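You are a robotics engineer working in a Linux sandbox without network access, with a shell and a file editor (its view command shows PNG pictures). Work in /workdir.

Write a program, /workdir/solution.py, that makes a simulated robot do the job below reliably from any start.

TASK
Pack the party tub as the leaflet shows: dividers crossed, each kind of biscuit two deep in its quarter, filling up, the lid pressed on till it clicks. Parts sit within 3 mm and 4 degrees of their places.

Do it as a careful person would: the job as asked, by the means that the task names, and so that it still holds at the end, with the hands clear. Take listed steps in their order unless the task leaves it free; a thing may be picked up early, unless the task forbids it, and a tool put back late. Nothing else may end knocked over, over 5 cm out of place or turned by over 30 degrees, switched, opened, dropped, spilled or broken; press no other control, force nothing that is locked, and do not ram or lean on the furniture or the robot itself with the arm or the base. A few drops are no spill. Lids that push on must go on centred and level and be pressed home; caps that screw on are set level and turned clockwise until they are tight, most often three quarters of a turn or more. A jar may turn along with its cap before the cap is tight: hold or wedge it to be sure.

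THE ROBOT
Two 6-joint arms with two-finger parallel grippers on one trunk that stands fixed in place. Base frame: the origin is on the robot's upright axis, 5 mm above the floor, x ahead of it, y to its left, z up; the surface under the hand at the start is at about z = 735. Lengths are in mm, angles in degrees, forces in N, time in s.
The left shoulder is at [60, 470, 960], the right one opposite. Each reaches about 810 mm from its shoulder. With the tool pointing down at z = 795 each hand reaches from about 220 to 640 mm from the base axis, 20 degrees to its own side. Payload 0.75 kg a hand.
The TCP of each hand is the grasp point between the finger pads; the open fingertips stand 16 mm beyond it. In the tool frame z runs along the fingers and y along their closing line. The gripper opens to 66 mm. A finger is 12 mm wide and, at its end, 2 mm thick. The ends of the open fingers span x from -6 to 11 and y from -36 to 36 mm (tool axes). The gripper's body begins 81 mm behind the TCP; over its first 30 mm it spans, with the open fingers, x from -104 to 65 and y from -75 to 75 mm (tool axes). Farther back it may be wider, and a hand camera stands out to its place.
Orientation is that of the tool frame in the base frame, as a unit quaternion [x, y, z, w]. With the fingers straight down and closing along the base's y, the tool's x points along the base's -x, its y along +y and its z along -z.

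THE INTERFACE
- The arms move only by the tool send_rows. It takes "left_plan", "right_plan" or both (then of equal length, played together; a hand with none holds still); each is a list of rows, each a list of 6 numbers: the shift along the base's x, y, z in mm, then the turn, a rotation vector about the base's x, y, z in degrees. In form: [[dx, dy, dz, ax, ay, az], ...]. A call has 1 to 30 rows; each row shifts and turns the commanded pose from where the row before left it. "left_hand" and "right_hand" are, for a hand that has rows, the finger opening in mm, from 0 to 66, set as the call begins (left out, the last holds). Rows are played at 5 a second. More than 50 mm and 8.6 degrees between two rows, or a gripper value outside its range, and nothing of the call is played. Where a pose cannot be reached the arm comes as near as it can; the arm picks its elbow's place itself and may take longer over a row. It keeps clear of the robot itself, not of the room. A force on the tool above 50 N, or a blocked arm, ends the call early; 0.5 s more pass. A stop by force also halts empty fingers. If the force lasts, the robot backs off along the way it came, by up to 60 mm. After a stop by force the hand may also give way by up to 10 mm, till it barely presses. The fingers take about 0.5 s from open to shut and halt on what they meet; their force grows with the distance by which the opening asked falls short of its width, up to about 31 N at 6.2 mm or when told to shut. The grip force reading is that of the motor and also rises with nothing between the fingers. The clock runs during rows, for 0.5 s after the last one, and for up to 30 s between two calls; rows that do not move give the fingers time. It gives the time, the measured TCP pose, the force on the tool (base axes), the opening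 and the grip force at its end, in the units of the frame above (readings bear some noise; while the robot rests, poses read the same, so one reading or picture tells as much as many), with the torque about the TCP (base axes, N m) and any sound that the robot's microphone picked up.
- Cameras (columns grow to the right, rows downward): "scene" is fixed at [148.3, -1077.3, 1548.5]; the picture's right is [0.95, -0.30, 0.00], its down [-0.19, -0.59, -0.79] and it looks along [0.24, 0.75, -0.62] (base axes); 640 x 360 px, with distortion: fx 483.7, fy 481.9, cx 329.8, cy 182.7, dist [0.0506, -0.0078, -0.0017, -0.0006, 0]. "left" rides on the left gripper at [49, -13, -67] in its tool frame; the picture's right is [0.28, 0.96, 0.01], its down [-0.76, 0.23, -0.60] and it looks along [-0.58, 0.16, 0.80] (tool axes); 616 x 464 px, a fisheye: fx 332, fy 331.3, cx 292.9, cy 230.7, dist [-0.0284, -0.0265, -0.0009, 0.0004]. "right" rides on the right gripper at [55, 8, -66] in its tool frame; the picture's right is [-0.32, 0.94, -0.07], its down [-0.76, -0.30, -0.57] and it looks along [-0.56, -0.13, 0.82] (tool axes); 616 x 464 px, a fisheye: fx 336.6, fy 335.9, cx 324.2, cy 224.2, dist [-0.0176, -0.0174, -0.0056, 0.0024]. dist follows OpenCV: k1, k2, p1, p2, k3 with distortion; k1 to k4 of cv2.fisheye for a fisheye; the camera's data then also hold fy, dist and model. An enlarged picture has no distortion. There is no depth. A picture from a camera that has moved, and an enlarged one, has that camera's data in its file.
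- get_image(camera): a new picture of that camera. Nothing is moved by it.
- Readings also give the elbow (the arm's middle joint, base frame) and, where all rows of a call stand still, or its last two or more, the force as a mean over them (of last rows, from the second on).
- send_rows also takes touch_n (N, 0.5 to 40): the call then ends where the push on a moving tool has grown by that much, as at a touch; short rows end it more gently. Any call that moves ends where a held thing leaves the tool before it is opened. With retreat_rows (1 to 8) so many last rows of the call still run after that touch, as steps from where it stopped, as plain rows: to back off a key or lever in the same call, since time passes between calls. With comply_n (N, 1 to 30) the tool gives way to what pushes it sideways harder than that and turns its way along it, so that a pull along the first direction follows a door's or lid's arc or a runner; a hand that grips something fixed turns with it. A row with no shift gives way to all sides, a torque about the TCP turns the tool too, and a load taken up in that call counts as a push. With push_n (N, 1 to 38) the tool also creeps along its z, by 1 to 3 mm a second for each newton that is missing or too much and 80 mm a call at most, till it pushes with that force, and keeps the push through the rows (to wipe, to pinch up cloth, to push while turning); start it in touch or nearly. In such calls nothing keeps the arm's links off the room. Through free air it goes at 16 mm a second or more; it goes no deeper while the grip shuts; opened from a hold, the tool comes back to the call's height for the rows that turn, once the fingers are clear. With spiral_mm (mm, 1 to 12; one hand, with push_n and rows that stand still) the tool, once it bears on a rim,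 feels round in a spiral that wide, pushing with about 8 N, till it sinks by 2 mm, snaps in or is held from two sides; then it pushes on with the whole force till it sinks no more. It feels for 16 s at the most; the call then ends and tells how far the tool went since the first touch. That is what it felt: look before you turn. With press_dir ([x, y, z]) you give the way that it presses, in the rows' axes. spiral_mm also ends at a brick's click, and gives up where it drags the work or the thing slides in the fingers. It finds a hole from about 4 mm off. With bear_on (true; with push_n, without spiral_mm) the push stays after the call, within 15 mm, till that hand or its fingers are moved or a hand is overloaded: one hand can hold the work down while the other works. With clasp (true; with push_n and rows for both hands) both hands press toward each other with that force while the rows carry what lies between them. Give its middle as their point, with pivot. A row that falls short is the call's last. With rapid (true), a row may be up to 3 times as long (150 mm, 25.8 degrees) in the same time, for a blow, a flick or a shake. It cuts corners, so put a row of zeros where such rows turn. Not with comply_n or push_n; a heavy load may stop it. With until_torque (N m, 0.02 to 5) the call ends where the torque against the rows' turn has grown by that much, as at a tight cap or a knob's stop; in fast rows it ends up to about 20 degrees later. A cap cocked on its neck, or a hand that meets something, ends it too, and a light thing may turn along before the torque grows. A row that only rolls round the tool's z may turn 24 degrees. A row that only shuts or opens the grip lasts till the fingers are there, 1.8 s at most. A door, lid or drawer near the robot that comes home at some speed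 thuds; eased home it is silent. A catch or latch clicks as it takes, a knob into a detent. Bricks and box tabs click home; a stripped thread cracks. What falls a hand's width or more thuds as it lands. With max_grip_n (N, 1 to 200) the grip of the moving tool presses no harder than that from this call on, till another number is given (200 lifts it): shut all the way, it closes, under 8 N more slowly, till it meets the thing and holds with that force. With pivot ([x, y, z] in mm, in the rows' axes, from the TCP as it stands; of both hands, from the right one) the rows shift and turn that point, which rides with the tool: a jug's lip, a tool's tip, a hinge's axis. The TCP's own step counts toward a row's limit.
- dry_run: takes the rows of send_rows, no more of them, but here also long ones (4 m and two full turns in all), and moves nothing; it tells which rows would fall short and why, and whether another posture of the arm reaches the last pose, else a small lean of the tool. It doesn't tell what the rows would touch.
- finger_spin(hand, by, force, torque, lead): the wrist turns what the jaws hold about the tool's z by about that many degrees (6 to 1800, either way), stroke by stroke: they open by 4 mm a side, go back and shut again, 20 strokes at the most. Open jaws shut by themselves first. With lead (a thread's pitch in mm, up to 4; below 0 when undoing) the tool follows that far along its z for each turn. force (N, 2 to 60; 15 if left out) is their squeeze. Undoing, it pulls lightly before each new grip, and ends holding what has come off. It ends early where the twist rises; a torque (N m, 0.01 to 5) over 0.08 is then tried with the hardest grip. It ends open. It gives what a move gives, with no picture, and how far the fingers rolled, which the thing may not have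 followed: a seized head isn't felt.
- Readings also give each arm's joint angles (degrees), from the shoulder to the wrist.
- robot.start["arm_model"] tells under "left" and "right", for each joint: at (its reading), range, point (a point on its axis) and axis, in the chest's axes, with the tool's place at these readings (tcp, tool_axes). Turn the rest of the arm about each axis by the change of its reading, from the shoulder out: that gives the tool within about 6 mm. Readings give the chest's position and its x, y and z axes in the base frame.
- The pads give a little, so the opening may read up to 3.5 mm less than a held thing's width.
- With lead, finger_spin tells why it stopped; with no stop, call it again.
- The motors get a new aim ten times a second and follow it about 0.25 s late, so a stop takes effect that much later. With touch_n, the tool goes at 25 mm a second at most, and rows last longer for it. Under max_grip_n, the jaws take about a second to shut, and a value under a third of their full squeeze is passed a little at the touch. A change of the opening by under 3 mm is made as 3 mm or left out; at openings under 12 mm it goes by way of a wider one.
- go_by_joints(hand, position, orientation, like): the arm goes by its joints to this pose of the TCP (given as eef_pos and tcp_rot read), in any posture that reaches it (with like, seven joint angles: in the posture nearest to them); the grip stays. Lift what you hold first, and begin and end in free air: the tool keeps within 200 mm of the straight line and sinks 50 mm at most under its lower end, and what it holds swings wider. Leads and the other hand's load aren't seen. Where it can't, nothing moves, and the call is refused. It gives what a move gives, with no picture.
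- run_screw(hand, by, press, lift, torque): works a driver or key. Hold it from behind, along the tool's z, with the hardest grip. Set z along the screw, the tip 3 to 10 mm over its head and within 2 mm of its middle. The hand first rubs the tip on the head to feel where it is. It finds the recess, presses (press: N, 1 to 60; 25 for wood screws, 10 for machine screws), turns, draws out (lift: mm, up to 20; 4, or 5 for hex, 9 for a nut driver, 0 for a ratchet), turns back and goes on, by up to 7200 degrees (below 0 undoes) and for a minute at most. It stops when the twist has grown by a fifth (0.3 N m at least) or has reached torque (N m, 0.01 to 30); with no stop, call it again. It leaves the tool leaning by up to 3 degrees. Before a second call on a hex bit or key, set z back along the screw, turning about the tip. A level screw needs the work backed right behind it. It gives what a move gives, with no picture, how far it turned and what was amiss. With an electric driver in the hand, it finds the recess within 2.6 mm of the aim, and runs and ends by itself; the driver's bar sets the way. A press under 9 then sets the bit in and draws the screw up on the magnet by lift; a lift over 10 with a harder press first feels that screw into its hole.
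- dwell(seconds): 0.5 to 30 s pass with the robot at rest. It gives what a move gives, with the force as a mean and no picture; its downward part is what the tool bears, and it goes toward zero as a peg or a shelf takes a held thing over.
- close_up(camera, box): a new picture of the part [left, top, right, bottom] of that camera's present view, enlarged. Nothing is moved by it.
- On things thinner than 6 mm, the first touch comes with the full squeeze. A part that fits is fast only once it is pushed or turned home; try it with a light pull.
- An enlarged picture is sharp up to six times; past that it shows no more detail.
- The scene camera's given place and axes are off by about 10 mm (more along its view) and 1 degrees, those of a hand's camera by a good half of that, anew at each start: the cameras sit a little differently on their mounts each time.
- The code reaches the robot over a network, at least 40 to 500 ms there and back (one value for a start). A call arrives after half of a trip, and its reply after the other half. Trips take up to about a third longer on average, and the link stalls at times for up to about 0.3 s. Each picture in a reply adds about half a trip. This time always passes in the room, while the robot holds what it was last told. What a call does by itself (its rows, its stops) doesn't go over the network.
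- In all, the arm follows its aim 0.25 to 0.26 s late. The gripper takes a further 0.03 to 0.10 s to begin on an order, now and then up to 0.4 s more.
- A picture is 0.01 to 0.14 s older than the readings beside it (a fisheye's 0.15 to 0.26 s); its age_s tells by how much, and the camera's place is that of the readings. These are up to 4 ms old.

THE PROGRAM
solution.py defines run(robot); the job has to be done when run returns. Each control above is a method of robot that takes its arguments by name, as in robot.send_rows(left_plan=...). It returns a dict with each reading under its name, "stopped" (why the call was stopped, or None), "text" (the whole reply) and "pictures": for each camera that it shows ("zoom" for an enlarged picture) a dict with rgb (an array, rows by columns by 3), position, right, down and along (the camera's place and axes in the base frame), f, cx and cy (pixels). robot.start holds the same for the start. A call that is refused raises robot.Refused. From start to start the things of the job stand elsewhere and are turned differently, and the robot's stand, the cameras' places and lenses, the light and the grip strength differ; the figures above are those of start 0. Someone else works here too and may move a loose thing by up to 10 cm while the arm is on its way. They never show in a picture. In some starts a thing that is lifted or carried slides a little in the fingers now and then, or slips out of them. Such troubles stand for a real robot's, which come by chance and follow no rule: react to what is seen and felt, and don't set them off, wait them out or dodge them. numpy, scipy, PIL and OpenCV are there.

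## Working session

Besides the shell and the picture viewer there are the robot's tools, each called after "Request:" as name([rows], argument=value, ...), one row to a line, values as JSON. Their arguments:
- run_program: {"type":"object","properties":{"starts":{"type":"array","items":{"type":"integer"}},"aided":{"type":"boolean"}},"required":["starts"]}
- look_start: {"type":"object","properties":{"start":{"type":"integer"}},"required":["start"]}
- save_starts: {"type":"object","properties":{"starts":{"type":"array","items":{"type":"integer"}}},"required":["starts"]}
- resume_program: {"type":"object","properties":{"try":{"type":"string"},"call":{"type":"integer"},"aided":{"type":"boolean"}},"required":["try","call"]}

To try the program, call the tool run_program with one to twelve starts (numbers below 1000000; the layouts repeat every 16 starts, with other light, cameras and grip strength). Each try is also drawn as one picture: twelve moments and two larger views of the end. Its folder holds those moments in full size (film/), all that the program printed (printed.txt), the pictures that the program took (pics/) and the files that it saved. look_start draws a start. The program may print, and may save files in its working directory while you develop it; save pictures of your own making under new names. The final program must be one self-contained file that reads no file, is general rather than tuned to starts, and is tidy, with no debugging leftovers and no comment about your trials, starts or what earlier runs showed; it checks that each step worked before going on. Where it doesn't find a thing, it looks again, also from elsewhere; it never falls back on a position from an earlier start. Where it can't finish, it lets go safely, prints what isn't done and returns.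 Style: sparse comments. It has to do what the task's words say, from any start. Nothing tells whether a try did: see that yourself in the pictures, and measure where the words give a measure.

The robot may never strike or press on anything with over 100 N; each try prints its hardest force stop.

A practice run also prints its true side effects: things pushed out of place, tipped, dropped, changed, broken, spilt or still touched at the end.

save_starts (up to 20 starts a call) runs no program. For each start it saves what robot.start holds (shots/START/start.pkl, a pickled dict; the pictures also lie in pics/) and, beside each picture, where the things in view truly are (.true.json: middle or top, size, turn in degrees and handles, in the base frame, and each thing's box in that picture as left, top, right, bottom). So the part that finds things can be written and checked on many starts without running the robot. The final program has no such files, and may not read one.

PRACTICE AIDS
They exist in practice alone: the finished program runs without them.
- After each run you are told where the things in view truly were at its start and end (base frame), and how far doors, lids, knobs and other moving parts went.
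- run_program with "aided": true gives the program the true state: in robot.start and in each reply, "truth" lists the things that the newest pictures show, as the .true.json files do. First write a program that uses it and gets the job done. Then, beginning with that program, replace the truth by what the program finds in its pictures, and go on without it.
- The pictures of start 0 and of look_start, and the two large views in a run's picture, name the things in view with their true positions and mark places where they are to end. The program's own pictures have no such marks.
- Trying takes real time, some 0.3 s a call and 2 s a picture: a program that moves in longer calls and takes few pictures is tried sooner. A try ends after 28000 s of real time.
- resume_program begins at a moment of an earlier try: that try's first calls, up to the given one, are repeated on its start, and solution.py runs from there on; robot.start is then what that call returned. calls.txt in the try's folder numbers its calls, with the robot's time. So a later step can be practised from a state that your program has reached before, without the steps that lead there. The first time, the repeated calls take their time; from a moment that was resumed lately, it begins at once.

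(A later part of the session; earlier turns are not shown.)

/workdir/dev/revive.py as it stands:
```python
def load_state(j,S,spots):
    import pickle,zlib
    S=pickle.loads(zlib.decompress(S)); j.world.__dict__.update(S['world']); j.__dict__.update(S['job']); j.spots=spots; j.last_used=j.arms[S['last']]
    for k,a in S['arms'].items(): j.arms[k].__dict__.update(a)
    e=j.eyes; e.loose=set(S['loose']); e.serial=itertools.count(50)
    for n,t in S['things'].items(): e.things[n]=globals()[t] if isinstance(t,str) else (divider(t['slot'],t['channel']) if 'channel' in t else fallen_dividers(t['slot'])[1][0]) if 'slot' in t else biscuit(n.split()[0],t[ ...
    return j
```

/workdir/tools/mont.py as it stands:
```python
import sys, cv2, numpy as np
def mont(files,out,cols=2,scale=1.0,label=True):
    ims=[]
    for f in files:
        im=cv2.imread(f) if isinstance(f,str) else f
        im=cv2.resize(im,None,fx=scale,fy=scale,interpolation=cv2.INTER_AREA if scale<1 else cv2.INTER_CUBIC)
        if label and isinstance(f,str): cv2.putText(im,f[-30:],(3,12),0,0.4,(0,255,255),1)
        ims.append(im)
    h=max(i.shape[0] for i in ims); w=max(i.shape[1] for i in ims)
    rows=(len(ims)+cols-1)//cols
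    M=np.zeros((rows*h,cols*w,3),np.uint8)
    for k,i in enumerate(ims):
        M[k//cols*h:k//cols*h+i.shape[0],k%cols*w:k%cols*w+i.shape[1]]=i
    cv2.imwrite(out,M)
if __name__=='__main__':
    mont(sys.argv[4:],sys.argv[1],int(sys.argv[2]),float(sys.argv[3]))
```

```bash
cd /workdir && sed -n 420,760p src/h_job.py
```

```text
        arm.grip(0, FULL_GRIP)
        self.note_hold(arm, name, DIVIDER_SPANS, [1.2, 0.12, 1.5, 0.25, 0.4, 0.3], face=[0, 1, 0])
        self.eyes.track_held(self.eyes.look(arm.side), arm)

    def draw_clear(self, name):
        """Slides a flat divider under the shut fingertips: to the tub's middle if it is inside, else along the wall."""
        arm, middle = self.right, self.place(name, DIVIDER_MIDDLE)
        heading = wrap(yaw_of(self.world.pose(name)), 180)
        ahead = rot_z(heading)[:, 0]
        shift = (self.place("tub") - middle) * [1, 1, 0] if self.eyes.in_tub(middle) else 70 * ahead
        T, = cheapest([(pitch + abs(roll), tips_at(pointing(heading, pitch, roll), middle + 10 * ahead))
                       for pitch in range(0, 31, 10) for roll in range(-20, 21, 10)],
                      lambda T: sum(arm.barrier(end) + self.squeeze(end, 0, name) for end in (T, shifted(T, shift))), f"the {name}")
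        self.travel(arm, shifted(T, 10 * UP), within=1.5, opening=0)
        arm.go(shifted(T, -3 * UP), shifted(T, shift - 3 * UP), step=3, in_touch=True)

    def take_flat(self, name):
        """Takes a divider that lies flat by its long edges, the fingertips bearing on what it lies on."""
        world, arm, width = self.world, self.right, DIVIDER_HEIGHT * self.world.scale
        face = frame(rot([-90 * np.sign(world.pose(name)[2, 1]), 0, 0]), DIVIDER_MIDDLE * world.scale)

        def grasp(turn, pitch, roll, along, height):
            tips = rot_z(turn) @ [along, 0, height - width / 2 * np.tan(np.radians(abs(roll)))]
            return world.pose(name) @ face @ tips_at(pointing(turn, pitch, roll), tips)

        def surcharge(*plan):
            return self.effort(arm, grasp(*plan, 0)) + max(self.squeeze(grasp(*plan, z), width + 7, name) for z in (2, 15, 28))

        options = [(pitch + 2 * abs(roll) + 12 * rank, turn, pitch, roll, along)
                   for turn, pitch, roll in itertools.product((0, 180), range(0, 31, 5), range(-24, 25, 6))
                   for rank, along in enumerate(np.roll([-16, 16, -40, -60], -self.fumbles))]
        try:
            plan = cheapest(options, surcharge, f"the {name}")
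        except Failed:
            self.draw_clear(name)
            raise
        self.travel(arm, grasp(*plan, 35), within=2, opening=width + 7)
        if not self.eyes.track(self.eyes.look(arm.side), name):
            raise Failed(f"the {name} has moved")
        arm.go(grasp(*plan, 7), within=1.3, upright=1, step=6)
        arm.go(grasp(*plan, -4), step=2, in_touch=True)
        arm.grip(0, EDGE_GRIP)
        self.note_hold(arm, name, (width - 6, width + 3), spread(1.5, 1.5, 1, 1), DIVIDER_MIDDLE, UP)

    def take_divider(self, name):
        searches = [self.find_divider, self.find_fallen_divider]
        if not any(search(name) for search in (reversed(searches) if name in self.ways_up else searches)):
            raise Failed(f"the {name} was not found")
        (self.take_upright if tilt_of(self.world.pose(name)) < 45 else self.take_flat)(name)
        self.eyes.things[name] = divider(SLOTS[name], "any")
        self.lift(self.right, self.world.pose(name)[:3, 0])

    def hand_over(self, giver, holds):
        """Has the other hand take a divider by its faces, in the best of these (cost, hold)."""
        world, taker, name, options = self.world, self.other(giver), giver.held, []
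        for cost, hold in holds:
            grips = {giver: world.pose(giver.side, name), taker: hold}
            lean = angle_between(grips[giver][:3, 2], hold[:3, 2]) / 2
            T = tips_at(pointing(90, lean), self.on_table(420, 0, 270)) @ inverse(grips[self.right])
            options.append((cost, T @ grips[giver], T @ hold, hold))
        offer, _, hold = cheapest(
            options, lambda A, B, _: self.effort(giver, A, backed(A, 70)) + self.effort(taker, B, backed(B, 70)), "the other hand")
        giver.go(shifted(giver.pose, (offer[2, 3] - giver.pose[2, 3]) * UP), offer, within=2.5, step=20)
        taker.go(backed(world.pose(name) @ hold, 70), opening=36)
        taker.go(backed(world.pose(name) @ hold, 25), within=2)
        taker.go(world.pose(name) @ hold, within=2, step=6)
        taker.grip(0, FULL_GRIP)
        taken = taker.opening < DIVIDER_SPANS[1] and taker.feels(DIVIDER_SPANS[0])
        if taken:
            self.note_hold(taker, name, DIVIDER_SPANS, [3, 0.12, 3, 0.25, 2, 0.3], face=[0, 1, 0])
        free = giver if taken else taker
        free.held = None
        free.grip(56)
        free.go(backed(free.pose, 70), step=10)
        if not taken:
            raise Failed(f"the {taker.side} hand missed the {name}")

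    def turn_upright(self, name):
        """Changes a hold on a divider's edges for one on its faces, by way of the left hand."""
        world = self.world
        if self.right.held and self.right.span > DIVIDER_SPANS[1]:
            end = frame(rot_z(180 * (world.pose("right", name)[0, 0] > 0)), DIVIDER_MIDDLE * world.scale)
            self.hand_over(self.right, [(0, end @ tips_at(pointing(180, 90) @ R, [DIVIDER_HALF * world.scale - 16, 0, 0]))
                                        for R in SIDES[::2]])
        if self.left.held:
            self.hand_over(self.left, self.seating_holds(name, [180 * (world.pose("left", name)[0, 3] < 0)], 0))
            self.park(self.left)
            self.right.go(frame(pointing(90), self.right.pose[:3, 3]))

    def fit_divider(self, name):
        world, arm = self.world, self.right
        if not self.holder():
            self.take_divider(name)
        self.turn_upright(name)
        _, flip = self.way_round(name, world.pose(arm.side, name))

        def seat(height, turn=0):
            return self.divider_seat(name, flip + turn, height * world.scale) @ world.pose(arm.side, name)

        self.hover(arm, lambda: seat(60), lever=76)
        # turned aside, its ends pass the rim with room to spare
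        sight = unit(self.left.tips - arm.tips)
        aside = min((-15, 15), key=lambda turn: arm.barrier(seat(40, turn)) - abs(seat(40, turn)[:3, 1] @ sight))
        arm.go(seat(52, aside), within=2, lever=76, step=6)
        arm.go(seat(40, aside), within=1.7, lever=50, upright=1, step=3)
        self.watch(arm)
        arm.go(seat(40, aside), seat(40), within=1.6, lever=76, upright=0.7, step=2)
        self.watch(arm)
        arm.go(seat(38), within=1.0, lever=76, upright=0.3, step=3)
        for height in (24, 10, 0.5):
            arm.go(seat(height), step=3)
            if arm.pose[2, 3] - seat(height)[2, 3] > 4.5:
                raise Failed(f"the {name} stuck on its way down")
        world.fade("tub", 1.0, spread(2, 0, 0, 1))
        ends = [[end * DIVIDER_HALF, 0, 0] for end in (-1, 1)]
        if self.watch(arm) and abs(apply(inverse(self.divider_seat(name, 0)), self.place(name, ends))[:, 1]).max() > 3.5:
            raise Failed(f"the {name} has missed its ribs")
        world.link(name, "tub", inverse(world.pose("tub")) @ self.divider_seat(name, flip), spread(0.7, 0.4, 0.7, 0.4))
        self.eyes.things[name] = divider(SLOTS[name], "warm")
        self.fitted.append(name)
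        self.let_go(arm, 12)

    def cross_dividers(self):
        for name in list(SLOTS)[len(self.fitted):]:
            self.fit_divider(name)
            if not any(name in self.look_into_tub(self.right, towards) for towards in ((-25, -25), (30, 30), (-30, 30))):
                self.fumble(self.fitted.pop(), f"the {name} is not to be seen in its place")

    # ------------------------------------------------------------ biscuits

    def biscuit_seat(self, quarter):
        """Where the next biscuit of a quarter goes."""
        return self.place("tub", [*QUARTERS[quarter], TUB_FLOOR + len(self.stacks[quarter]) * BISCUIT_HEIGHT])

    def stack(self, name, quarter):
        """Enters a biscuit as seated, subject to a check."""
        seat = apply(inverse(self.world.pose("tub")), self.biscuit_seat(quarter))
        self.world.link(name, "tub", frame(p=seat), spread(0, 0.5, 1, 1))
        self.eyes.things[name] = biscuit(kind_of(name))
        self.eyes.loose.discard(name)
        self.stacks[quarter].append(name)
        self.seatings[name] += 1
        self.unchecked.add(quarter)

    def quarter_plan(self, arm, quarter, normal=None):
        """(pitch, turn) to hold a biscuit level in its quarter, the fingers square to the dividers, or None."""
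        seat, yaw = self.biscuit_seat(quarter), yaw_of(self.world.pose("tub"))
        plans = []
        for turn, pitch in itertools.product((-180, -90, 0, 90), range(-6, 25, 3)):
            R = pointing(yaw + turn, pitch)
            tilt = 0 if normal is None else angle_between(R[2], normal)
            if tilt < 12 - 4 * len(self.stacks[quarter]) and all(arm.reaches(tips_at(R, seat + height * UP)) for height in (8, 66)):
                plans.append((abs(pitch) + tilt ** 2 / 10 + abs(wrap(yaw + turn - arm.bearing(seat))) / 45, pitch, turn))
        return min(plans)[1:] if plans else None

    def packers(self, quarter):
        """The arms that can fill a quarter, the better one first, with the pitch that each needs."""
        plans = [(arm, self.quarter_plan(arm, quarter)) for arm in (self.right, self.left)]
        pitches = sorted(((arm, plan[0]) for arm, plan in plans if plan), key=lambda pair: pair[1])
        if not pitches:
            raise Failed("the tub is out of reach")
        return pitches

    def least_pitch(self, arm, point):
        bearing = arm.bearing(point)
        turns = (0, 90, -90, 120, -120) if point[0] < 280 else (0,)
        return next((pitch for pitch in range(0, 37, 3) for turn in turns
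                     if arm.reaches(tips_at(pointing(bearing + turn, pitch), point))), np.inf)

    def lies_plainly(self, name):
        """Whether a single picture from above is sure to show a biscuit."""
        return tilt_of(self.world.pose(name)) < 15 and not self.eyes.in_tub(self.place(name)) and self.fumbles < 3

    def view_biscuit(self, arm, name):
        """A picture that confirms a biscuit's place, or None if it does not lie plainly."""
        if not self.lies_plainly(name):
            return None
        self.aim(arm, self.place(name, BISCUIT_MIDDLE), 180)
        eyes, view = self.eyes, self.eyes.look(arm.side)
        if name not in eyes.notice_biscuits(view) and not (name in eyes.loose and eyes.track(view, name)):
            self.fumble(name, f"the {name} has moved")
        return view

    def biscuit_hold(self, takers, name, view=None):
        """How best to take a biscuit as it lies, by its rim or its faces: the arm, the tool's turn, the tips' offset
        from the biscuit's middle, and the opening. Each taker is an arm and the pitch at which to hold it level."""
        radius = BISCUIT_RADIUS * self.world.scale
        middle, normal = self.place(name, BISCUIT_MIDDLE), self.world.pose(name)[:3, 2]
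        grips = [(0, 0, 11)] + [(back, 1.5, 5 if abs(back) < 10 else 2.3)
                                for back in ((0, 4, -4) if view else (0, 4, -4, 8, -8, 10.5, -10.5, 13, -13))]
        headings, options = yaw_of(self.world.pose("tub")) + np.arange(0, 360, 15), []
        crowds = self.eyes.crowding(view, middle, headings) if view else 0 * headings
        for (rank, (arm, pitch)), (heading, crowd), lean, roll in itertools.product(
                enumerate(takers), zip(headings, crowds), range(-42, 43, 3), [0] if view else (0, 4, -4, 9, -9, 18, -18, 30, -30)):
            R = pointing(heading, lean, roll)
            _, across, along = normal @ R
            cost = (35 * rank + 40 * crowd + abs(wrap(heading - arm.bearing(middle))) / 45 + (lean ** 2 + roll ** 2) / 60
                    + angle_between(normal @ R, pointing(0, pitch)[2]) * (3 if normal[2] < -0.5 else 1))
            if abs(across) < 0.2:
                depth = 4 * (1 - along ** 2) * (abs(normal[2]) < 0.9)
                options += [(cost + 40 * abs(across) + abs(back) + 2 * high + 11 - wider,
                             arm, R, back * R[:, 0] + (depth - high - 0.8) * R[:, 2], 2 * radius + wider)
                            for back, high, wider in grips]
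            elif abs(across) > 0.94:
                edge = (5 - radius) * unit(R[:, 2] - along * normal)
                options.append((cost + 300 * (1 - abs(across)), arm, R, edge + 5 * R[:, 2], 22))

        def surcharge(arm, R, offset, opening):
            T = tips_at(R, middle + offset)
            return (arm.barrier(T, backed(T, 24))
                    or max(self.squeeze(T, opening, name), self.squeeze(T, min(opening - 7, 2 * radius), name)))

        return cheapest(options, surcharge, f"the {name}")

    def take_biscuit(self, name, arm, R, offset, opening):
        eyes, k = self.eyes, self.world.scale
        plain, by_rim = self.lies_plainly(name), opening > 30

        def grasp(distance):
            return tips_at(R, self.place(name, BISCUIT_MIDDLE) + offset - distance * R[:, 2])

        self.travel(arm, grasp(24 if plain else 45), within=2, opening=opening if by_rim else 50, max_grip_n=FULL_GRIP)
        view = eyes.look(arm.side)
        if eyes.in_tub(self.place(name)):
            eyes.track_tub(view, self.fitted)
        if not eyes.track(view, name) and plain:
            self.fumble(name, f"the {name} has moved")
        arm.go(grasp(11 if plain else 26), within=1.3, step=6, opening=opening)
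        arm.go(grasp(0), within=1.4, upright=0.8, step=4)
        arm.grip(opening)
        if arm.miss(grasp(0), upright=0.8) > 2.5:
            arm.go(grasp(0), within=1.4, upright=0.8)
        width = k * (2 * BISCUIT_RADIUS if by_rim else BISCUIT_HEIGHT)
        if by_rim:
            arm.pinch(width)
            self.note_hold(arm, name, (width - 8, width + 1.5), spread(1.5, 1, 2, 1), BISCUIT_MIDDLE)
        else:
            arm.grip(0, SOFT_GRIP)
            self.note_hold(arm, name, (5, 19), spread(2, 2, 2, 2), BISCUIT_MIDDLE, UP)
        across = self.world.pose(name, arm.side)[1, :3]
        eyes.things[name] = biscuit(kind_of(name), squash=max(1 - (arm.span + PAD_GIVE) / width, 0) * np.outer(across, across))
        eyes.loose.remove(name)
        self.rise(arm)

    def set_down(self, giver):
        """Sets the held biscuit down, as nearly filling up as can be, where its packer gets a good hold of it."""
        world, eyes, name = self.world, self.eyes, giver.held
        taker = self.packers(self.order.index(kind_of(name)))[0][0]
        others = np.array([self.place(other) for other in eyes.loose] + [self.place("lid")])
        spots = []
        for cost, spot in self.spots:
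            spot = self.on_table(*spot)
            gap = min(norm((others - spot)[:, :2]).min() - 2 * BISCUIT_RADIUS * world.scale,
                      abs(apply(inverse(world.pose("tub")), spot)[:2]).max() - (TUB_HALF + 30) * world.scale)
            if gap > 4:
                stretch = [max(norm((spot - SHOULDERS[arm.side])[:2]) - 560, 0) for arm in (giver, taker)]
                spots.append((cost + max(16 - gap, 0) + stretch[0] / 4 + stretch[1] / 2 + max(280 - spot[0], 0) / 3
                              + norm(spot - SHOULDERS[taker.side]) / 30, spot))
        spots.sort(key=lambda pair: pair[0])

        def rest(spot, heading, lean, roll, height):
            R, held = pointing(heading, lean, roll), world.pose(name, giver.side)
            depth = BISCUIT_HEIGHT / 2 * abs(R[2] @ held[:3, 2]) + BISCUIT_RADIUS * norm(R[:2] @ held[:3, 2])
            return frame(R, spot + (depth * world.scale + height) * UP - R @ apply(held, BISCUIT_MIDDLE * world.scale))

        def surcharge(*plan):
            return giver.barrier(rest(*plan, 0), rest(*plan, 40)) or self.squeeze(rest(*plan, 1), giver.opening + 10, name)

        leans = []
        for lean, roll in itertools.product(range(-48, 52, 3), (0, -20, 20, -36, 36)):
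            tilt = angle_between(pointing(0, lean, roll)[2], world.pose(name, giver.side)[:3, 2])
            # up to about 100 degrees it stands on its rim, beyond that it falls on its face
            leans.append((min(tilt ** 2 / 12, 1.5 * tilt) + lean ** 2 / 100 + abs(roll) / 2 if tilt < 99 else 500 - tilt, lean, roll))
        plan = cheapest([(cost + more + abs(turn) / 45, spot, giver.bearing(spot) + turn, lean, roll)
                         for cost, spot in spots[:8] + spots[8::len(spots) // 24 + 1]
                         for more, lean, roll in sorted(leans)[:16] for turn in range(-150, 181, 30)],
                        surcharge, "a clear spot on the table")
        self.travel(giver, rest(*plan, 25), within=2.5)
        eyes.track_held(eyes.look(giver.side), giver)
        giver.go(rest(*plan, 8), within=2, upright=1, step=8)
        giver.go(rest(*plan, 1.5), step=3)
        tilt, giver.held = tilt_of(world.pose(name)), None
        world.link(name, "table", frame(p=plan[0] - self.on_table(0, 0)), spread(4, 2, 1, 1))
        eyes.things[name] = biscuit(kind_of(name))
        eyes.loose.add(name)
        if tilt > 25 or self.fumbles:
            self.note_loss(name)
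        giver.grip(giver.opening + 10)
        giver.go(backed(giver.pose, 24), step=8)
        self.rise(giver)

    def fetch_biscuit(self, quarter):
        """Takes a biscuit for a quarter, if possible with an arm that can also seat it."""
        eyes, kind, packers = self.eyes, self.order[quarter], self.packers(quarter)
        packer, least = packers[0]
        name = min(eyes.of_kind(kind), key=lambda name: (tilt_of(self.world.pose(name)) < 15,
                                                         norm(self.place(name) - SHOULDERS[packer.side])))
        needs = {arm: self.least_pitch(arm, self.place(name)) for arm in self.arms.values()}
        direct = [(arm, pitch) for arm, pitch in packers if max(needs[arm] - 6, pitch) <= least + 3]
        helpers = [(arm, 3) for arm in needs if arm is packer or needs[packer] > 24]
        arm, pitch = min(direct or helpers, key=lambda pair: needs[pair[0]] + pair[1])
        taker, *hold = self.biscuit_hold([(arm, pitch), (self.other(arm), 3)], name, self.view_biscuit(arm, name))
        if taker is not arm:
            self.view_biscuit(taker, name)
        self.take_biscuit(name, taker, *hold)

    def deliver_biscuit(self, arm):
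        """Seats the held biscuit in its quarter, or sets it down if this hold or this arm won't do."""
        world, name = self.world, arm.held
        quarter = self.order.index(kind_of(name))
        layer = len(self.stacks[quarter])
        plan = self.quarter_plan(arm, quarter, world.pose(name, arm.side)[:3, 2])
        if not plan or plan[0] > self.packers(quarter)[0][1] + 9 or layer > min(map(len, self.stacks)):
            return self.set_down(arm)
        opening = 2 * BISCUIT_RADIUS * world.scale + 3.3 + 2 * layer

        def seat(height, roll=0):
            R = pointing(yaw_of(world.pose("tub")) + plan[1], plan[0], roll)
            middle = BISCUIT_MIDDLE * world.scale
            return frame(R, self.biscuit_seat(quarter) + height * UP + middle - R @ apply(world.pose(name, arm.side), middle))

        def surcharge(height, roll):
            return arm.barrier(seat(height, roll)) + 20 * (self.room(seat(height, roll), opening) < 0.5)

        self.hover(arm, lambda: seat(58 - 12 * layer))
        # touching down would drag what lies below; the fingers get deeper if they lean away from the wall
        least = 3.5 + 0.25 * tilt_of(seat(0) @ world.pose(name, arm.side))
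        low, roll = cheapest([(height + abs(roll) / 3, height, roll) for roll in range(-5, 6)
                              for height in np.arange(least + abs(roll) / 6, 11, 0.5)], surcharge, "the tub's floor")
        arm.go(seat(low + 13, roll), seat(low + 7, roll), within=1.5, step=10)
        self.watch(arm)
        arm.go(seat(low, roll), within=0.9, lever=20, upright=0.35, step=3)
        self.stack(name, quarter)
        self.let_go(arm, opening)

    def check_quarter(self, quarter):
        """Measures the top biscuit of a quarter, and strikes it off the stack if it is out of place."""
        stack, arms = self.stacks[quarter], [arm for arm, _ in self.packers(quarter)]
        if stack:
            name, arm = stack[-1], self.last_used if self.last_used in arms else arms[0]
            self.world.fade(name, 1.0, spread(3.5, 0, 0, 0))
```

```bash
cd /workdir && sed -n 760,1051p src/h_job.py
```

```text
            self.world.fade(name, 1.0, spread(3.5, 0, 0, 0))
            if name not in self.look_into_tub(arm, QUARTERS[quarter] * 0.7):
                return self.note_loss(name)
            if norm((self.place(name) - self.biscuit_seat(quarter))[:2]) > LAYER_TOLERANCES[len(stack) - 1]:
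                return self.eyes.loose.add(stack.pop())
        self.unchecked.remove(quarter)

    # ------------------------------------------------------------ stray biscuits

    def known(self, kind):
        held = [arm.held for arm in self.arms.values() if arm.held and kind_of(arm.held) == kind]
        return self.eyes.of_kind(kind) + self.stacks[self.order.index(kind)] + held

    def missing(self):
        return [kind for kind in KINDS if len(self.known(kind)) < 2]

    def find_stray(self, kind):
        """Finds a lost biscuit, however it lies: near where it was lost, or else anywhere on the table."""
        eyes, where, tried = self.eyes, self.last_seen, []
        seats = sorted((self.place("tub", [*quarter, 15]) for quarter in QUARTERS), key=lambda seat: norm(seat - where))
        hideouts = [where] * (not eyes.in_tub(where)) + seats * eyes.in_tub(where, 60)
        arm = self.nearest_arm(where)
        self.aim(arm, where, 260, pitch=-15)
        for view, _ in itertools.chain([(eyes.look(arm.side), None)], self.tour()):
            eyes.track(view, "tub")
            if self.fumbles < 2:
                eyes.notice_biscuits(view)
            centre, radius = (self.world.pose(view.camera)[:3, 3], 200) if tried else (where, 130)
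            blobs = [point for point in eyes.blobs(view, kind, self.known(kind), centre, radius)
                     if all(norm(point - decoy) > 22 for colour, decoy in self.decoys if colour == kind)]
            for point in blobs[:2] + hideouts:
                if kind in self.missing() and all(norm(point - other) > 25 for other in tried):
                    tried.append(point)
                    self.inspect(kind, point)
            if kind not in self.missing():
                return
        raise Failed(f"a {kind} biscuit was not found")

    def inspect(self, kind, point):
        """Looks at a point from three sides, and enters the biscuits of this kind that lie there."""
        world, eyes, arm, shots = self.world, self.eyes, self.nearest_arm(point), []
        if self.least_pitch(arm, point + [30, 0, 0]) > 36:
            return
        slants = ring(0.5, -1, 3)
        if eyes.in_tub(point, 10):
            # through the clear walls, as the dividers would be in the way
            slants = np.array([[0, 0, -1], [-0.55, 0, -1], [0, -0.55, -1]]) * np.sign(apply(inverse(world.pose("tub")), point))
            world.fade("tub", 1.0, spread(2, 0, 0, 1))
        for slant in slants:
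            self.peek(arm, point, world.pose("tub")[:3, :3] @ unit(slant))
            view = eyes.look(arm.side)
            if eyes.in_tub(point, 60):
                eyes.track_tub(view, self.fitted)
            shots.append((view, world.pose("tub", view.camera)))
        poses = [world.pose("tub") @ T for T in eyes.fit_strays(shots, kind, point)]
        core = ring(16, BISCUIT_HEIGHT / 2, 12) * world.scale
        for name in self.known(kind):
            if any(eyes.biscuit_gap(name, apply(T, core)) < (25 if len(poses) > 1 else -2) for T in poses):
                self.note_loss(name)
        for T in poses[:2 - len(self.known(kind))]:
            name, parent = eyes.new_name(kind), "tub" if eyes.in_tub(T[:3, 3]) else "table"
            world.link(name, parent, inverse(world.pose(parent)) @ T, spread(1.0 if parent == "tub" else 6, 1.0, 2, 2))
            eyes.things[name] = biscuit(kind, "any" if parent == "tub" else "colour")
            eyes.loose.add(name)

    def drag(self, name, shift):
        """Slides a biscuit along under the shut fingertips, which bear on it lightly."""
        eyes, normal, fingers = self.eyes, self.world.pose(name)[:3, 2], finger_points(0)
        uphill = BISCUIT_RADIUS * self.world.scale * unit(UP - normal[2] * normal) * (abs(normal[2]) < 0.6)
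        origin, top = self.place(name), self.place(name, BISCUIT_MIDDLE) + uphill

        def touch(heading, lean, ahead):
            poses = (tips_at(pointing(heading, lean), top + ahead * unit(shift) + z * UP) for z in np.arange(18, -12, -0.25))
            return next((T for T in poses if eyes.biscuit_gap(name, apply(T, fingers)) < 0), None)

        def surcharge(arm, heading, lean, ahead):
            rough = tips_at(pointing(heading, lean), top)
            T = None if arm.barrier(shifted(rough, 45 * UP), shifted(rough, shift)) else touch(heading, lean, ahead)
            return np.inf if T is None else self.squeeze(T, 0, name) + self.squeeze(shifted(T, shift), 0, name)

        arm, *plan = cheapest([(abs(lean) + abs(turn) / 30 + ahead + 5 * (arm is not self.last_used),
                                arm, arm.bearing(top) + turn, lean, ahead) for arm in self.arms.values()
                               for lean in range(-20, 26, 5) for turn in range(-90, 91, 30) for ahead in (0, 4, 8)],
                              surcharge, f"the top of the {name}")
        T = touch(*plan)
        self.travel(arm, shifted(T, 45 * UP), opening=0)
        eyes.track_tub(eyes.look(arm.side), self.contents() + [name])
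        T = shifted(T, self.place(name) - origin)
        arm.go(shifted(T, 7 * UP), within=1.2, upright=1, step=8)
        arm.go(shifted(T, -2.5 * UP), step=1.5, in_touch=True)
        T = shifted(T, np.r_[(arm.tips - apply(T, FINGERTIP))[:2], -2.5])
        # the play in the joints makes the tips fall short, so the camera tells how far is left
        goal = self.world.pose(name, "tub")[:3, 3] + shift @ self.world.pose("tub")[:3, :3]
        for _ in range(4):
            T = shifted(T, shift * [1, 1, 0] - 0.25 * UP)
            arm.go(T, step=2, in_touch=True)
            self.world.fade(arm.side, 1.0, spread(2, 1, 0.6, 0.2))
            self.world.fade(name, 1.0, spread(norm(shift), 0, 0, 0))
            view = eyes.look(arm.side)
            seen = eyes.track_tub(view, self.fitted) and eyes.track(view, name)
            shift = apply(self.world.pose("tub"), goal) - self.place(name)
            if not seen or norm(shift[:2]) < 0.9 or self.room(shifted(T, shift), 0, name) < 0:
                break
        self.rise(arm)

    def sort_out(self, name):
        """Takes one step with a biscuit that lies wrongly in the tub: takes it out, slides it home or frees it."""
        world, middle = self.world, self.place(name, BISCUIT_MIDDLE)
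        quarter = min(range(4), key=lambda quarter: norm((self.biscuit_seat(quarter) - middle)[:2]))
        shift = (self.biscuit_seat(quarter) - middle) * [1, 1, 0]
        self.unchecked.add(quarter)
        slides_home = self.seatings[name] and not self.stacks[quarter]
        uppermost = [other for other in self.strays() if self.place(other, BISCUIT_MIDDLE)[2] > middle[2] - 4]
        # sliding may dent the biscuit or take the tub along, so it comes second
        for other in [] if slides_home and self.seatings[name] % 3 == 0 else uppermost:
            try:
                hold = self.biscuit_hold(self.packers(quarter), other)
            except Failed:
                continue
            return self.take_biscuit(other, *hold)
        self.drag(name, shift if abs(world.pose(name)[2, 2]) > 0.98 else 9 * unit(shift))
        if slides_home:
            self.stack(name, quarter)
        else:
            self.note_loss(name)

    def strays(self):
        """The biscuits that lie wrongly in the tub, from the top down."""
        return sorted((name for name in self.eyes.loose if self.eyes.in_tub(self.place(name, BISCUIT_MIDDLE))),
                      key=lambda name: -self.place(name, BISCUIT_MIDDLE)[2])

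    def pack_biscuits(self):
        for _ in self.packing_steps:
            arm, quarter = self.holder(), min(range(4), key=lambda quarter: len(self.stacks[quarter]))
            if arm and self.strays():
                self.set_down(arm)
            elif self.missing() and not arm:
                self.find_stray(self.missing()[0])
            elif self.strays():
                self.sort_out(self.strays()[0])
            elif self.unchecked:
                self.check_quarter(min(self.unchecked))
            elif arm:
                self.deliver_biscuit(arm)
            elif len(self.stacks[quarter]) < 2:
                self.fetch_biscuit(quarter)
            else:
                return
        raise Failed("the biscuits do not stay in their places")

    # ------------------------------------------------------------ the lid

    def lid_seat(self, turn, height=0.0):
        return self.world.pose("tub") @ frame(rot_z(turn), (LID_SEAT * self.world.scale + height) * UP)

    def take_lid(self):
        world, arm = self.world, self.right
        self.locate(arm, "lid")
        options = []
        for heading, pitch, turn in itertools.product(range(0, 360, 15), range(0, 31, 5), range(0, 360, 90)):
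            hold = tips_at(pointing(heading, pitch), (16 * world.scale + pitch / 10) * UP)
            options.append((pitch + abs(wrap(heading, 90)) / 10, hold, turn))
        hold, self.flip = cheapest(
            options, lambda T, turn: self.effort(arm, world.pose("lid") @ T, self.lid_seat(turn) @ T), "the lid")

        def grasp(height):
            return world.pose("lid") @ shifted(hold, height * UP)

        self.travel(arm, grasp(40), within=2, opening=46)
        if not self.eyes.track(self.eyes.look(arm.side), "lid"):
            raise Failed("the lid has moved")
        arm.go(grasp(22), within=2)
        arm.go(grasp(0), within=1.3, step=6)
        arm.grip(0, FULL_GRIP)
        self.note_hold(arm, "lid", (17, 33), [1, 0.5, 1.3, 0.5, 0.6, 1])
        for stack in self.stacks:
            self.eyes.things[stack[-1]] = biscuit(kind_of(stack[-1]), "any")
        self.lift(arm, np.array([1.0, 0, 0]))

    def set_lid(self):
        world, arm = self.world, self.right

        def seat(height):
            return shifted(self.lid_seat(self.flip, height), -LID_DRIFT) @ inverse(world.pose("lid", arm.side))

        self.hover(arm, lambda: seat(60), lever=80)
        self.hover(arm, lambda: seat(20), lever=80)
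        arm.clicked = False
        arm.go(seat(11), within=1.1, lever=80, upright=0.3, step=3)
        arm.go(seat(2.5), step=2)
        world.link("lid", "tub", inverse(world.pose("tub")) @ self.lid_seat(self.flip, 2), spread(3, 3, 2, 2))
        self.eyes.things["lid"] = FALLEN_LID
        self.let_go(arm, arm.opening + 18)

    def lid_is_square(self):
        """Measures the lid against the parts seen through it. Tells whether it lies centred and level."""
        arm, eyes = self.right, self.eyes
        self.aim(arm, self.place("lid", 20 * UP), 165, pitch=-10)
        self.world.fade("tub", 1.0, spread(3, 0, 0, 1))
        self.world.fade("lid", 1.0, spread(2, 2, 1, 1))
        view = eyes.look(arm.side)
        seen = eyes.track(view, "lid", start=self.world.pose("lid"))
        view.hidden += eyes.patch(view, "lid")
        seen = seen and eyes.track_tub(view, self.contents(), False)
        error = difference(self.world.pose("lid"), self.lid_seat(self.flip))
        return seen and norm(error[:3]) < 3.6 and abs(error[3:]).max() < 1.5

    def press_lid(self):
        arm = self.right
        knob = self.place("lid", (0, 0, KNOB_TOP))
        R = pointing(arm.bearing(knob), self.least_pitch(arm, knob))
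        self.travel(arm, tips_at(R, knob + 25 * UP), opening=0)
        arm.go(tips_at(R, knob + 10 * UP), within=1.5)
        arm.go(tips_at(R, knob), step=2)
        for force in range(10, 90, 5):
            arm.press(force)
            if arm.clicked or arm.push > HARDEST_PRESS or arm.reply["stopped"]:
                break
        arm.press(0)
        arm.go(shifted(arm.pose, 10 * UP), shifted(arm.pose, 80 * UP), step=10)

    def fetch_lid(self):
        """Takes the lid. If it may have jolted the tub, it is first laid aside and the contents are gone over."""
        if self.unchecked and not self.holder() and norm(self.place("lid") - self.ways_up["lid"][0][0][:3, 3]) > 30:
            self.take_lid()
        if self.unchecked and self.right.held == "lid":
            self.put_down(self.right)
        if self.right.held != "lid":
            self.pack_biscuits()
            self.take_lid()

    def close_tub(self):
        if not (self.right.clicked and self.world.links["lid"][0] == "tub"):
            self.fetch_lid()
            self.set_lid()
        for _ in range(2):
            if not self.lid_is_square() and not self.right.clicked:
                self.unchecked = set(range(4))
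                raise Failed("the lid lies askew on the tub")
            self.press_lid()
            if self.right.clicked:
                return
        raise Failed("the lid did not click")

    # ------------------------------------------------------------ the whole

    def recover(self):
        """Gets the hands clear after a step has failed, and notes what can no longer be trusted."""
        arm = self.holder()
        if arm and not arm.feels(arm.span / 2):
            if self.eyes.in_tub(arm.tips, 110 if arm.held == "lid" else 60):
                self.unchecked = set(range(4))
            self.note_loss(arm.held)
            arm.held = None
        elif arm:
            self.fumbles += 1
            if self.fumbles > (3 if arm.held in SLOTS else 1):
                self.put_down(arm)
        elif "tub" in self.eyes.things and self.strays() and not self.missing():
            self.note_loss(self.strays()[0])
        for arm in self.arms.values():
            self.rise(arm)

    def withdraw(self):
        if self.holder():
            self.put_down(self.holder())
        for arm in self.arms.values():
            self.park(arm)


def run(robot):
    job = Job(robot)

    def attempt(label, step, tries):
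        for count in range(tries):
            try:
                if count:
                    job.recover()
                step()
                return True
            except Exception as problem:
                print(f"{label}: {problem}")
        return False

    steps = [("look the table over", job.survey, 2), ("find clear spots", job.find_clear_spots, 2),
             ("read the leaflet", job.read_leaflet, 2), ("cross the dividers", job.cross_dividers, 8),
             ("pack the biscuits", job.pack_biscuits, 12), ("press the lid on", job.close_tub, 8)]
    while steps and attempt(*steps[0]):
        del steps[0]
    attempt("clear the hands", job.withdraw, 3)
    if steps:
        print("Not done:", "; ".join(label for label, _, _ in steps))
```

```bash
cd /workdir && cat dev/lib.py && cat dev/trace.py && ls runs/062_start162 | head -20 && ls runs/062_start162 | wc -l && tail -30 runs/062_start162/printed.txt | cut -c1-220
```

```text
import sys,os,glob,json,pickle
sys.path.insert(0,'/workdir/tools'); sys.path.insert(0,'/workdir/dev')
from mont import mont
for _f in sorted(glob.glob('/workdir/src/*.py')): exec(compile(open(_f).read(),_f,'exec'))
np.set_printoptions(precision=2,suppress=True,linewidth=200,floatmode='fixed',sign=' ')
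def picfiles(run): return sorted(glob.glob(f'{run}/pics/*.png'),key=lambda f:(int(f.split('/')[-1].split('_')[0]),f))
def loadf(f): p=json.load(open(f[:-3]+'json')); p['rgb']=cv2.imread(f)[...,::-1]; return p
def load(run,n): return loadf(picfiles(run)[3+n])
def pics(run):
    L=[e for e in pickle.load(open(run+'/log.pkl','rb')) if e[0]=='pic']
    return [dict(i=i,cam=e[2],tag=e[3],r=e[5]) for i,e in enumerate(L)]
RUNS=sorted(glob.glob('/workdir/runs/009_*'))
def show(v): return np.ascontiguousarray(np.clip(v.rgb[...,::-1]*200,0,255).astype(np.uint8))
def dots(im,uv,col,r=1):
    for u in np.reshape(uv,(-1,2)):
        if abs(u).max()<3000: cv2.circle(im,tuple(int(round(a*8)) for a in u),int(r*8),col,-1,cv2.LINE_AA,3)
    return im
def drawfit(im,v,f):
    uv=v.project(apply(f.pose,f.points)); dots(im,uv[f.matched],(0,255,0)); dots(im,uv[f.seen&~f.matched],(0,0,255)); dots(im,uv[~f.seen],(255,0,0)); return im
def logpic(L,n,cam=None):
    P=L[n][2]['pictures']; p=dict(P[cam] if cam else list(P.values())[0])
    if p['rgb'].ndim<3: p['rgb']=cv2.imdecode(p['rgb'],1)
    return p
def getlog(run): return pickle.load(open(f'/workdir/runs/{run}/log.pkl','rb'))
class FakeArm:
    def __init__(s,side,o,h=None): s.side,s.opening,s.held=side,o,h
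def revive(d):
    import copy
    w=World.__new__(World); w.__dict__.update(copy.deepcopy(d['world']))
    e=Eyes.__new__(Eyes); e.world=w; e.arms={k:FakeArm(k,o,d['held'] if k==d['side'] else None) for k,o in d['opening'].items()}; e.things={'tub':TUB}; e.loose={}; e.as_laid_out=False; e.serial=itertools.count(100)
    p=dict(list(d['pic'].values())[0]); p['rgb']=cv2.imdecode(p['rgb'],1)
    return w,e,e.mask(View(p,d['side']))
def looks(pat='*'):
    for f in sorted(glob.glob(f'/workdir/data/looks_{pat}.pkl')):
        yield from pickle.load(open(f,'rb'))
exec(open('/workdir/dev/revive.py').read())
_C={}
def rundata(run):
    if run not in _C: _C.clear(); _C[run]=getlog(run),pickle.load(open(f'/workdir/runs/{run}/snaps.pkl','rb'))
    return _C[run]
class Out(BaseException): pass
class Replay:
    class Refused(Exception): pass
    def __init__(s,L,n):
        s.L,s.n=L,n; first=[e[2] for e in L if e[0]=='get_image' or e[0]=='start']
        P={}
        for r in first[::-1]: P.update(r.get('pictures') or {})
        s.start=dict([e[2] for e in L[:n+1] if 'left_opening' in e[2]][-1],pictures={c:s.dec(p) for c,p in P.items()})
    def dec(s,p): return dict(p,rgb=p['rgb'] if p['rgb'].ndim==3 else cv2.imdecode(p['rgb'],1))
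    def __getattr__(s,name):
        def f(**k):
            s.n+=1
            if s.n>=len(s.L) or s.L[s.n][0]!=name: raise Out(f'diverged at {s.n}')
            r=dict(s.L[s.n][2]); r['pictures']={c:s.dec(p) for c,p in (r.get('pictures') or {}).items()}; s.truth=r.get('truth'); return r
        return f
def job_at(run,n):
    """the job as it was after call n, running today's source, on a robot that replays the log"""
    L,S=rundata(run); return load_state(Job(Replay(L,n)),S[n],S['spots'])

# ======== development tracing (never part of the final file)
import pickle, os, time, traceback, zlib
MARK=[0]
np.set_printoptions(precision=1, suppress=True, linewidth=200, floatmode='fixed')
LOG=[]; TXT=open('trace.txt','w'); CALLS=[0]; TRUTH={}
def say(*a): print(f'[{CALLS[0]}]',*a,file=TXT,flush=True)
SNAPS={}; JOB=[]
def snapshot(j):
    w=dict(j.world.__dict__); w['cov']=w['cov'].copy()
    th={n:('TUB' if t is TUB else 'LID' if t is LID else 'FALLEN_LID' if t is FALLEN_LID else dict(t.shape.keywords)) for n,t in j.eyes.things.items()}
    job={a:b for a,b in j.__dict__.items() if a not in('world','arms','left','right','eyes','last_used','spots')}
    return zlib.compress(pickle.dumps(dict(world=w,arms={k:{a:b for a,b in arm.__dict__.items() if a not in('robot','world','reply')} for k,arm in j.arms.items()},job=job,last=j.last_used.side,loose=j.eyes.loose,things=th)),1)
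class Spy:
    def __init__(s,r):
        s._r=r; s.start=r.start; s.Refused=r.Refused; LOG.append(('start',{},r.start)); TRUTH['now']=TRUTH['start']=r.start.get('truth')
    def __getattr__(s,n):
        def f(**k):
            if CALLS[0]>1100: raise SystemError('too many calls')
            if JOB and (n!='send_rows' or LOG[-1][0]!='send_rows' or MARK[0]): SNAPS[CALLS[0]]=snapshot(JOB[0]); MARK[0]=0
            r=getattr(s._r,n)(**k); CALLS[0]+=1
            q=dict(r)
            if q.get('pictures'): q['pictures']={c:{a:(cv2.imencode('.png',b)[1] if a=='rgb' else b) for a,b in p.items()} for c,p in r['pictures'].items()}
            LOG.append((n,k,q))
            if r.get('truth'): TRUTH['now']=r['truth']
            if r.get('stopped'): say('STOPPED',r['stopped'])
            for a in r:
                if 'sound' in a or 'hear' in a: say('SOUND',a,r[a])
            return r
        return f
VIEWS=[]
_v0=View.__init__
def _v(s,p,c):
    _v0(s,p,c); s.call=CALLS[0]; s.im=np.ascontiguousarray(np.clip(s.rgb[...,::-1]*200,0,255).astype(np.uint8)); VIEWS.append((s.call,c,s.im)); cv2.putText(s.im,f'{s.call}',(5,s.im.shape[0]-8),0,.8,(0,255,255),2)
View.__init__=_v
def _dots(im,uv,col,r=1):
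    for u in np.reshape(uv,(-1,2)):
        if abs(u).max()<3000: cv2.circle(im,tuple(int(round(a*8)) for a in u),int(r*8),col,-1,cv2.LINE_AA,3)
_f0=World.fit
QUIET=[0]
def _show(view,name,f):
    say(f'   fit {view.camera[:5]} {name} n{f.count}/{f.seen.sum()} share {f.share:.2f} surprise {f.surprise:.1f}')
    if name!='trial': uv=view.project(apply(f.pose,f.points)); _dots(view.im,uv[f.seen],(0,0,255)); _dots(view.im,uv[f.matched],(255,0,255))
def _f(s,view,name,shape,start=None,reach=None):
    f=_f0(s,view,name,shape,start,reach)
    if not QUIET[0]: _show(view,name,f)
    return f
World.fit=_f
_a0=World.accept
def _a(s,view,name,f):
    if QUIET[0]==2: return _a0(s,view,name,f)
    h=view.camera.split()[0]; h=h if h in SHOULDERS else 'right'
    b=s.pose(name,h); _a0(s,view,name,f); uv=view.project(apply(f.pose,f.points)); _dots(view.im,uv[f.seen],(0,0,255)); _dots(view.im,uv[f.matched],(0,255,0))
    say(f'      accept {name}: change in {h} frame',difference(s.pose(name,h),b),f'k {s.scale:.3f}')
World.accept=_a
_g0=Arm.go
def _g(s,*p,**k):
    n=CALLS[0]; _g0(s,*p,**k)
    if k.get('within'): say(f'   go {s.side} calls {CALLS[0]-n} err',difference(s.pose,p[-1]),'F',s.reply.get(s.side+'_mean force'))
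Arm.go=_g
_p0=Arm.grip
def _p(s,*a,**k):
    _p0(s,*a,**k); say(f'   grip {a[0]:.1f}',*a[1:],'->',s.opening,s.reply[s.side+'_grip_force'])
Arm.grip=_p
def _wrap(cls,n,show=False):
    f=getattr(cls,n)
    def g(s,*a,**k):
        MARK[0]=1
        if not show: say('==',n,*[getattr(x,'side',x) for x in a if isinstance(x,(str,int,Arm))])
        r=f(s,*a,**k)
        if show: say('  ',n,'->',r)
        return r
    setattr(cls,n,g)
for _n in dir(Job):
    if _n.split('_')[0] in('survey','read','locate','find','take','fit','pass','pack','set','press','recover','hover','pick','check','nudge','draw','turn','stand','inspect','free','look','round','deliver','fetch','sort','drag','put','note','close','hand'): _wrap(Job,_n)
for _n in('read_leaflet','identify_divider','notice_biscuits','spot_divider'): _wrap(Eyes,_n,True)
def _wf(n):
    f=globals()[n]
    def g(*a,**k):
        r=f(*a,**k); say('  ',n,'->',str(r).replace('np.float64','').replace('np.int64','').replace('np.float32','')); return r
    globals()[n]=g
_wf('slot_scores'); _wf('drawn_order')
def tell():
    T=TRUTH['now']
    tub=[t for t in T or [] if t['name']=='party tub']
    if not tub: return ''
    tub=tub[0]; k=tub['size'][0]/160; yaw=wrap(tub['yaw'],90); out=[]
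    for t in T:
        p=(np.array(t['centre'])-tub['centre'])@rot_z(yaw); z=t['foot_top_z'][0]-tub['foot_top_z'][0]
        if abs(p[:2]).max()<90 and t['name'].endswith(' biscuit'): out.append(f"{t['name'][:2]} z{z:.0f} {p[:2]-np.sign(p[:2])*39.4*k} t{t['tilt']}")
    return '; '.join(out)
_l0=Job.look_into_tub
def _l(s,*a,**k):
    r=_l0(s,*a,**k); say('   TUB est','; '.join(f"{st[-1][:2]} {s.world.pose(st[-1],'tub')[:2,3]-q*s.world.scale}{'' if st[-1] in r else '?'}" for st,q in zip(s.stacks,QUARTERS) if st),'| true',tell()); return r
Job.look_into_tub=_l
PLACED=[]
_k0=Job.stack
def _k(s,name,quarter):
    arm=s.holder()
    if arm:
        w=s.world; e=apply(w.pose(name,'tub'),BISCUIT_MIDDLE*w.scale)-BISCUIT_MIDDLE*w.scale-apply(inverse(w.pose('tub')),s.biscuit_seat(quarter))
        say('   PLACE',name[:2],arm.side[0],'L',len(s.stacks[quarter]),e,f'tilt {tilt_of(w.pose(name)):.0f} pitch {180-tilt_of(arm.pose):.0f} room {s.room(arm.pose,arm.opening+4.5):.1f} toolx',w.pose(arm.side,'tub')[:2,0])
    _k0(s,name,quarter)
Job.stack=_k
_c0=Job.note_hold
def _c(s,arm,name,*a,**k):
    say('   close_on',name,'tips in thing',apply(inverse(s.world.pose(name)),arm.tips),f'pitch {180-tilt_of(arm.pose):.0f} depth {41.3*s.world.scale-arm.opening:.1f} F',arm.reply[arm.side+'_grip_force']); _c0(s,arm,name,*a,**k)
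Job.note_hold=_c
_e0=Job.lid_is_square
def _e(s):
    ok=_e0(s); T={t['name']:t for t in TRUTH['now'] or []}; r=difference(s.world.pose("lid"), s.lid_seat(s.flip))
    say('   LID est',ok,r,'| true',*([np.subtract(T['tub lid']['centre'],T['party tub']['centre'])-[0,0,32.1*s.world.scale],wrap(T['tub lid']['yaw']-T['party tub']['yaw'],90),T['tub lid']['tilt']] if 'tub lid' in T and 'party tub' in T else [])); return ok
Job.lid_is_square=_e
_s0=Eyes.fit_strays
def _s(s,shots,kind,point):
    P=_s0(s,shots,kind,point); T=TRUTH['now'] or []; tub=[t for t in T if t['name']=='party tub']; B=inverse(s.world.pose('tub')); k=s.world.scale
    tr=(lambda c:(np.array(c)-[*tub[0]['centre'][:2],tub[0]['foot_top_z'][0]])@rot_z(wrap(tub[0]['yaw'],90))) if tub else lambda c:apply(B,c)
    say('   STRAY',kind[:4],'at',apply(B,point),*[f'{apply(p,BISCUIT_MIDDLE*k)} t{tilt_of(p):.0f}' for p in P],'| true',*[f"{tr(t['centre'])} t{t['tilt']}" for t in T if t['name'].startswith(kind[:4])])
    for p in P:
        for v,C in shots:
            for Q,c in((ring(20.65,0,24),(255,0,0)),(np.r_[ring(20.65,12,24),ring(9,12,10)],(255,255,0))): _dots(v.im,v.project(apply(C@p,Q*k)),c)
    return P
Eyes.fit_strays=_s
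_h0=Eyes.track_held
def _h(s,view,arm):
    QUIET[0]=1; r=_h0(s,view,arm); QUIET[0]=0; say('   held',arm.held,r,'slide',s.world[arm.side+' grip']); return r
Eyes.track_held=_h
_ts0=Eyes.track_from_side
def _ts(s,c,arm):
    QUIET[0]=1; _ts0(s,c,arm); QUIET[0]=0; say('   side',arm.held,'slide',s.world[arm.side+' grip'][[0,2,4]])
Eyes.track_from_side=_ts
_w00=Job.watch
def _w01(s,arm):
    r=_w00(s,arm); T=TRUTH['now'] or []; tub=[t for t in T if t['name']=='party tub']; ds=[t for t in T if t['name']=='tub divider']
    if arm.held in SLOTS:
        E=s.world.pose(arm.held,'tub'); o=[]
        if tub and ds:
            tub=tub[0]; yaw=wrap(tub['yaw'],90); d=min(ds,key=lambda t:norm(t['centre']-s.place(arm.held,17*UP))+50*((t['tilt']>90)!=(SLOTS[arm.held]<0)))
            o=[(np.array(d['centre'])-[*tub['centre'][:2],tub['foot_top_z'][0]])@rot_z(yaw),wrap(d['yaw']-yaw,90),d['tilt']]
        say('   DIV',r,'ends',apply(inverse(s.divider_seat(arm.held,0)),s.place(arm.held,[[-76,0,0],[76,0,0]]))[:,1],apply(E,17*s.world.scale*UP),'%.1f %.1f'%(wrap(yaw_of(E),90),tilt_of(E)),'| true',*o)
    return r
Job.watch=_w01
_t0=Eyes.track_tub
def _t(s,*a):
    QUIET[0]=1; r=_t0(s,*a); QUIET[0]=0; return r
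Eyes.track_tub=_t
_b0=Eyes.believe
def _b(s,view,name,f,*a):
    if QUIET[0]: _show(view,name,f)
    return _b0(s,view,name,f,*a)
Eyes.believe=_b
_j0=Job.__init__
def _j(s,r): _j0(s,r); JOB[:]=[s]
Job.__init__=_j
_print=print
def print(*a,**k):
    if 'file' not in k: say('!!',*a); a=(f'[{CALLS[0]}]',)+tuple(str(x).replace('; the commanded pose is now the measured one','').replace('pack quarter ','q')[:130] for x in a)
    _print(*a,**k)
_run=run
def run(robot):
    try: _run(Spy(robot))
    except Exception: traceback.print_exc(); say(traceback.format_exc())
    pickle.dump(dict(SNAPS,spots=JOB[0].spots if JOB else []),open('snaps.pkl','wb'))
    pickle.dump(LOG,open('log.pkl','wb'))
    pickle.dump([(n,c,cv2.imencode('.jpg',im,[1,92])[1]) for n,c,im in VIEWS],open('views.pkl','wb'))
calls.txt
film
film.png
log.pkl
pics
printed.txt
snaps.pkl
solution.py
trace.txt
views.pkl
10
[78] cross the dividers: the lower divider could not be lined up with the tub
[110] cross the dividers: the lower divider could not be lined up with the tub
[145] cross the dividers: the lower divider could not be lined up with the tub
[177] cross the dividers: the lower divider could not be lined up with the tub
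[237] cross the dividers: the lower divider could not be lined up with the tub
[270] cross the dividers: the lower divider could not be lined up with the tub
[287] cross the dividers: the lower divider stuck on its way down
[317] cross the dividers: the lower divider could not be lined up with the tub
[317] clear the hands: the place of the lower divider is out of reach
[317] clear the hands: the place of the lower divider is out of reach
[317] clear the hands: the place of the lower divider is out of reach
[317] Not done: cross the dividers; pack the biscuits; press the lid on
```

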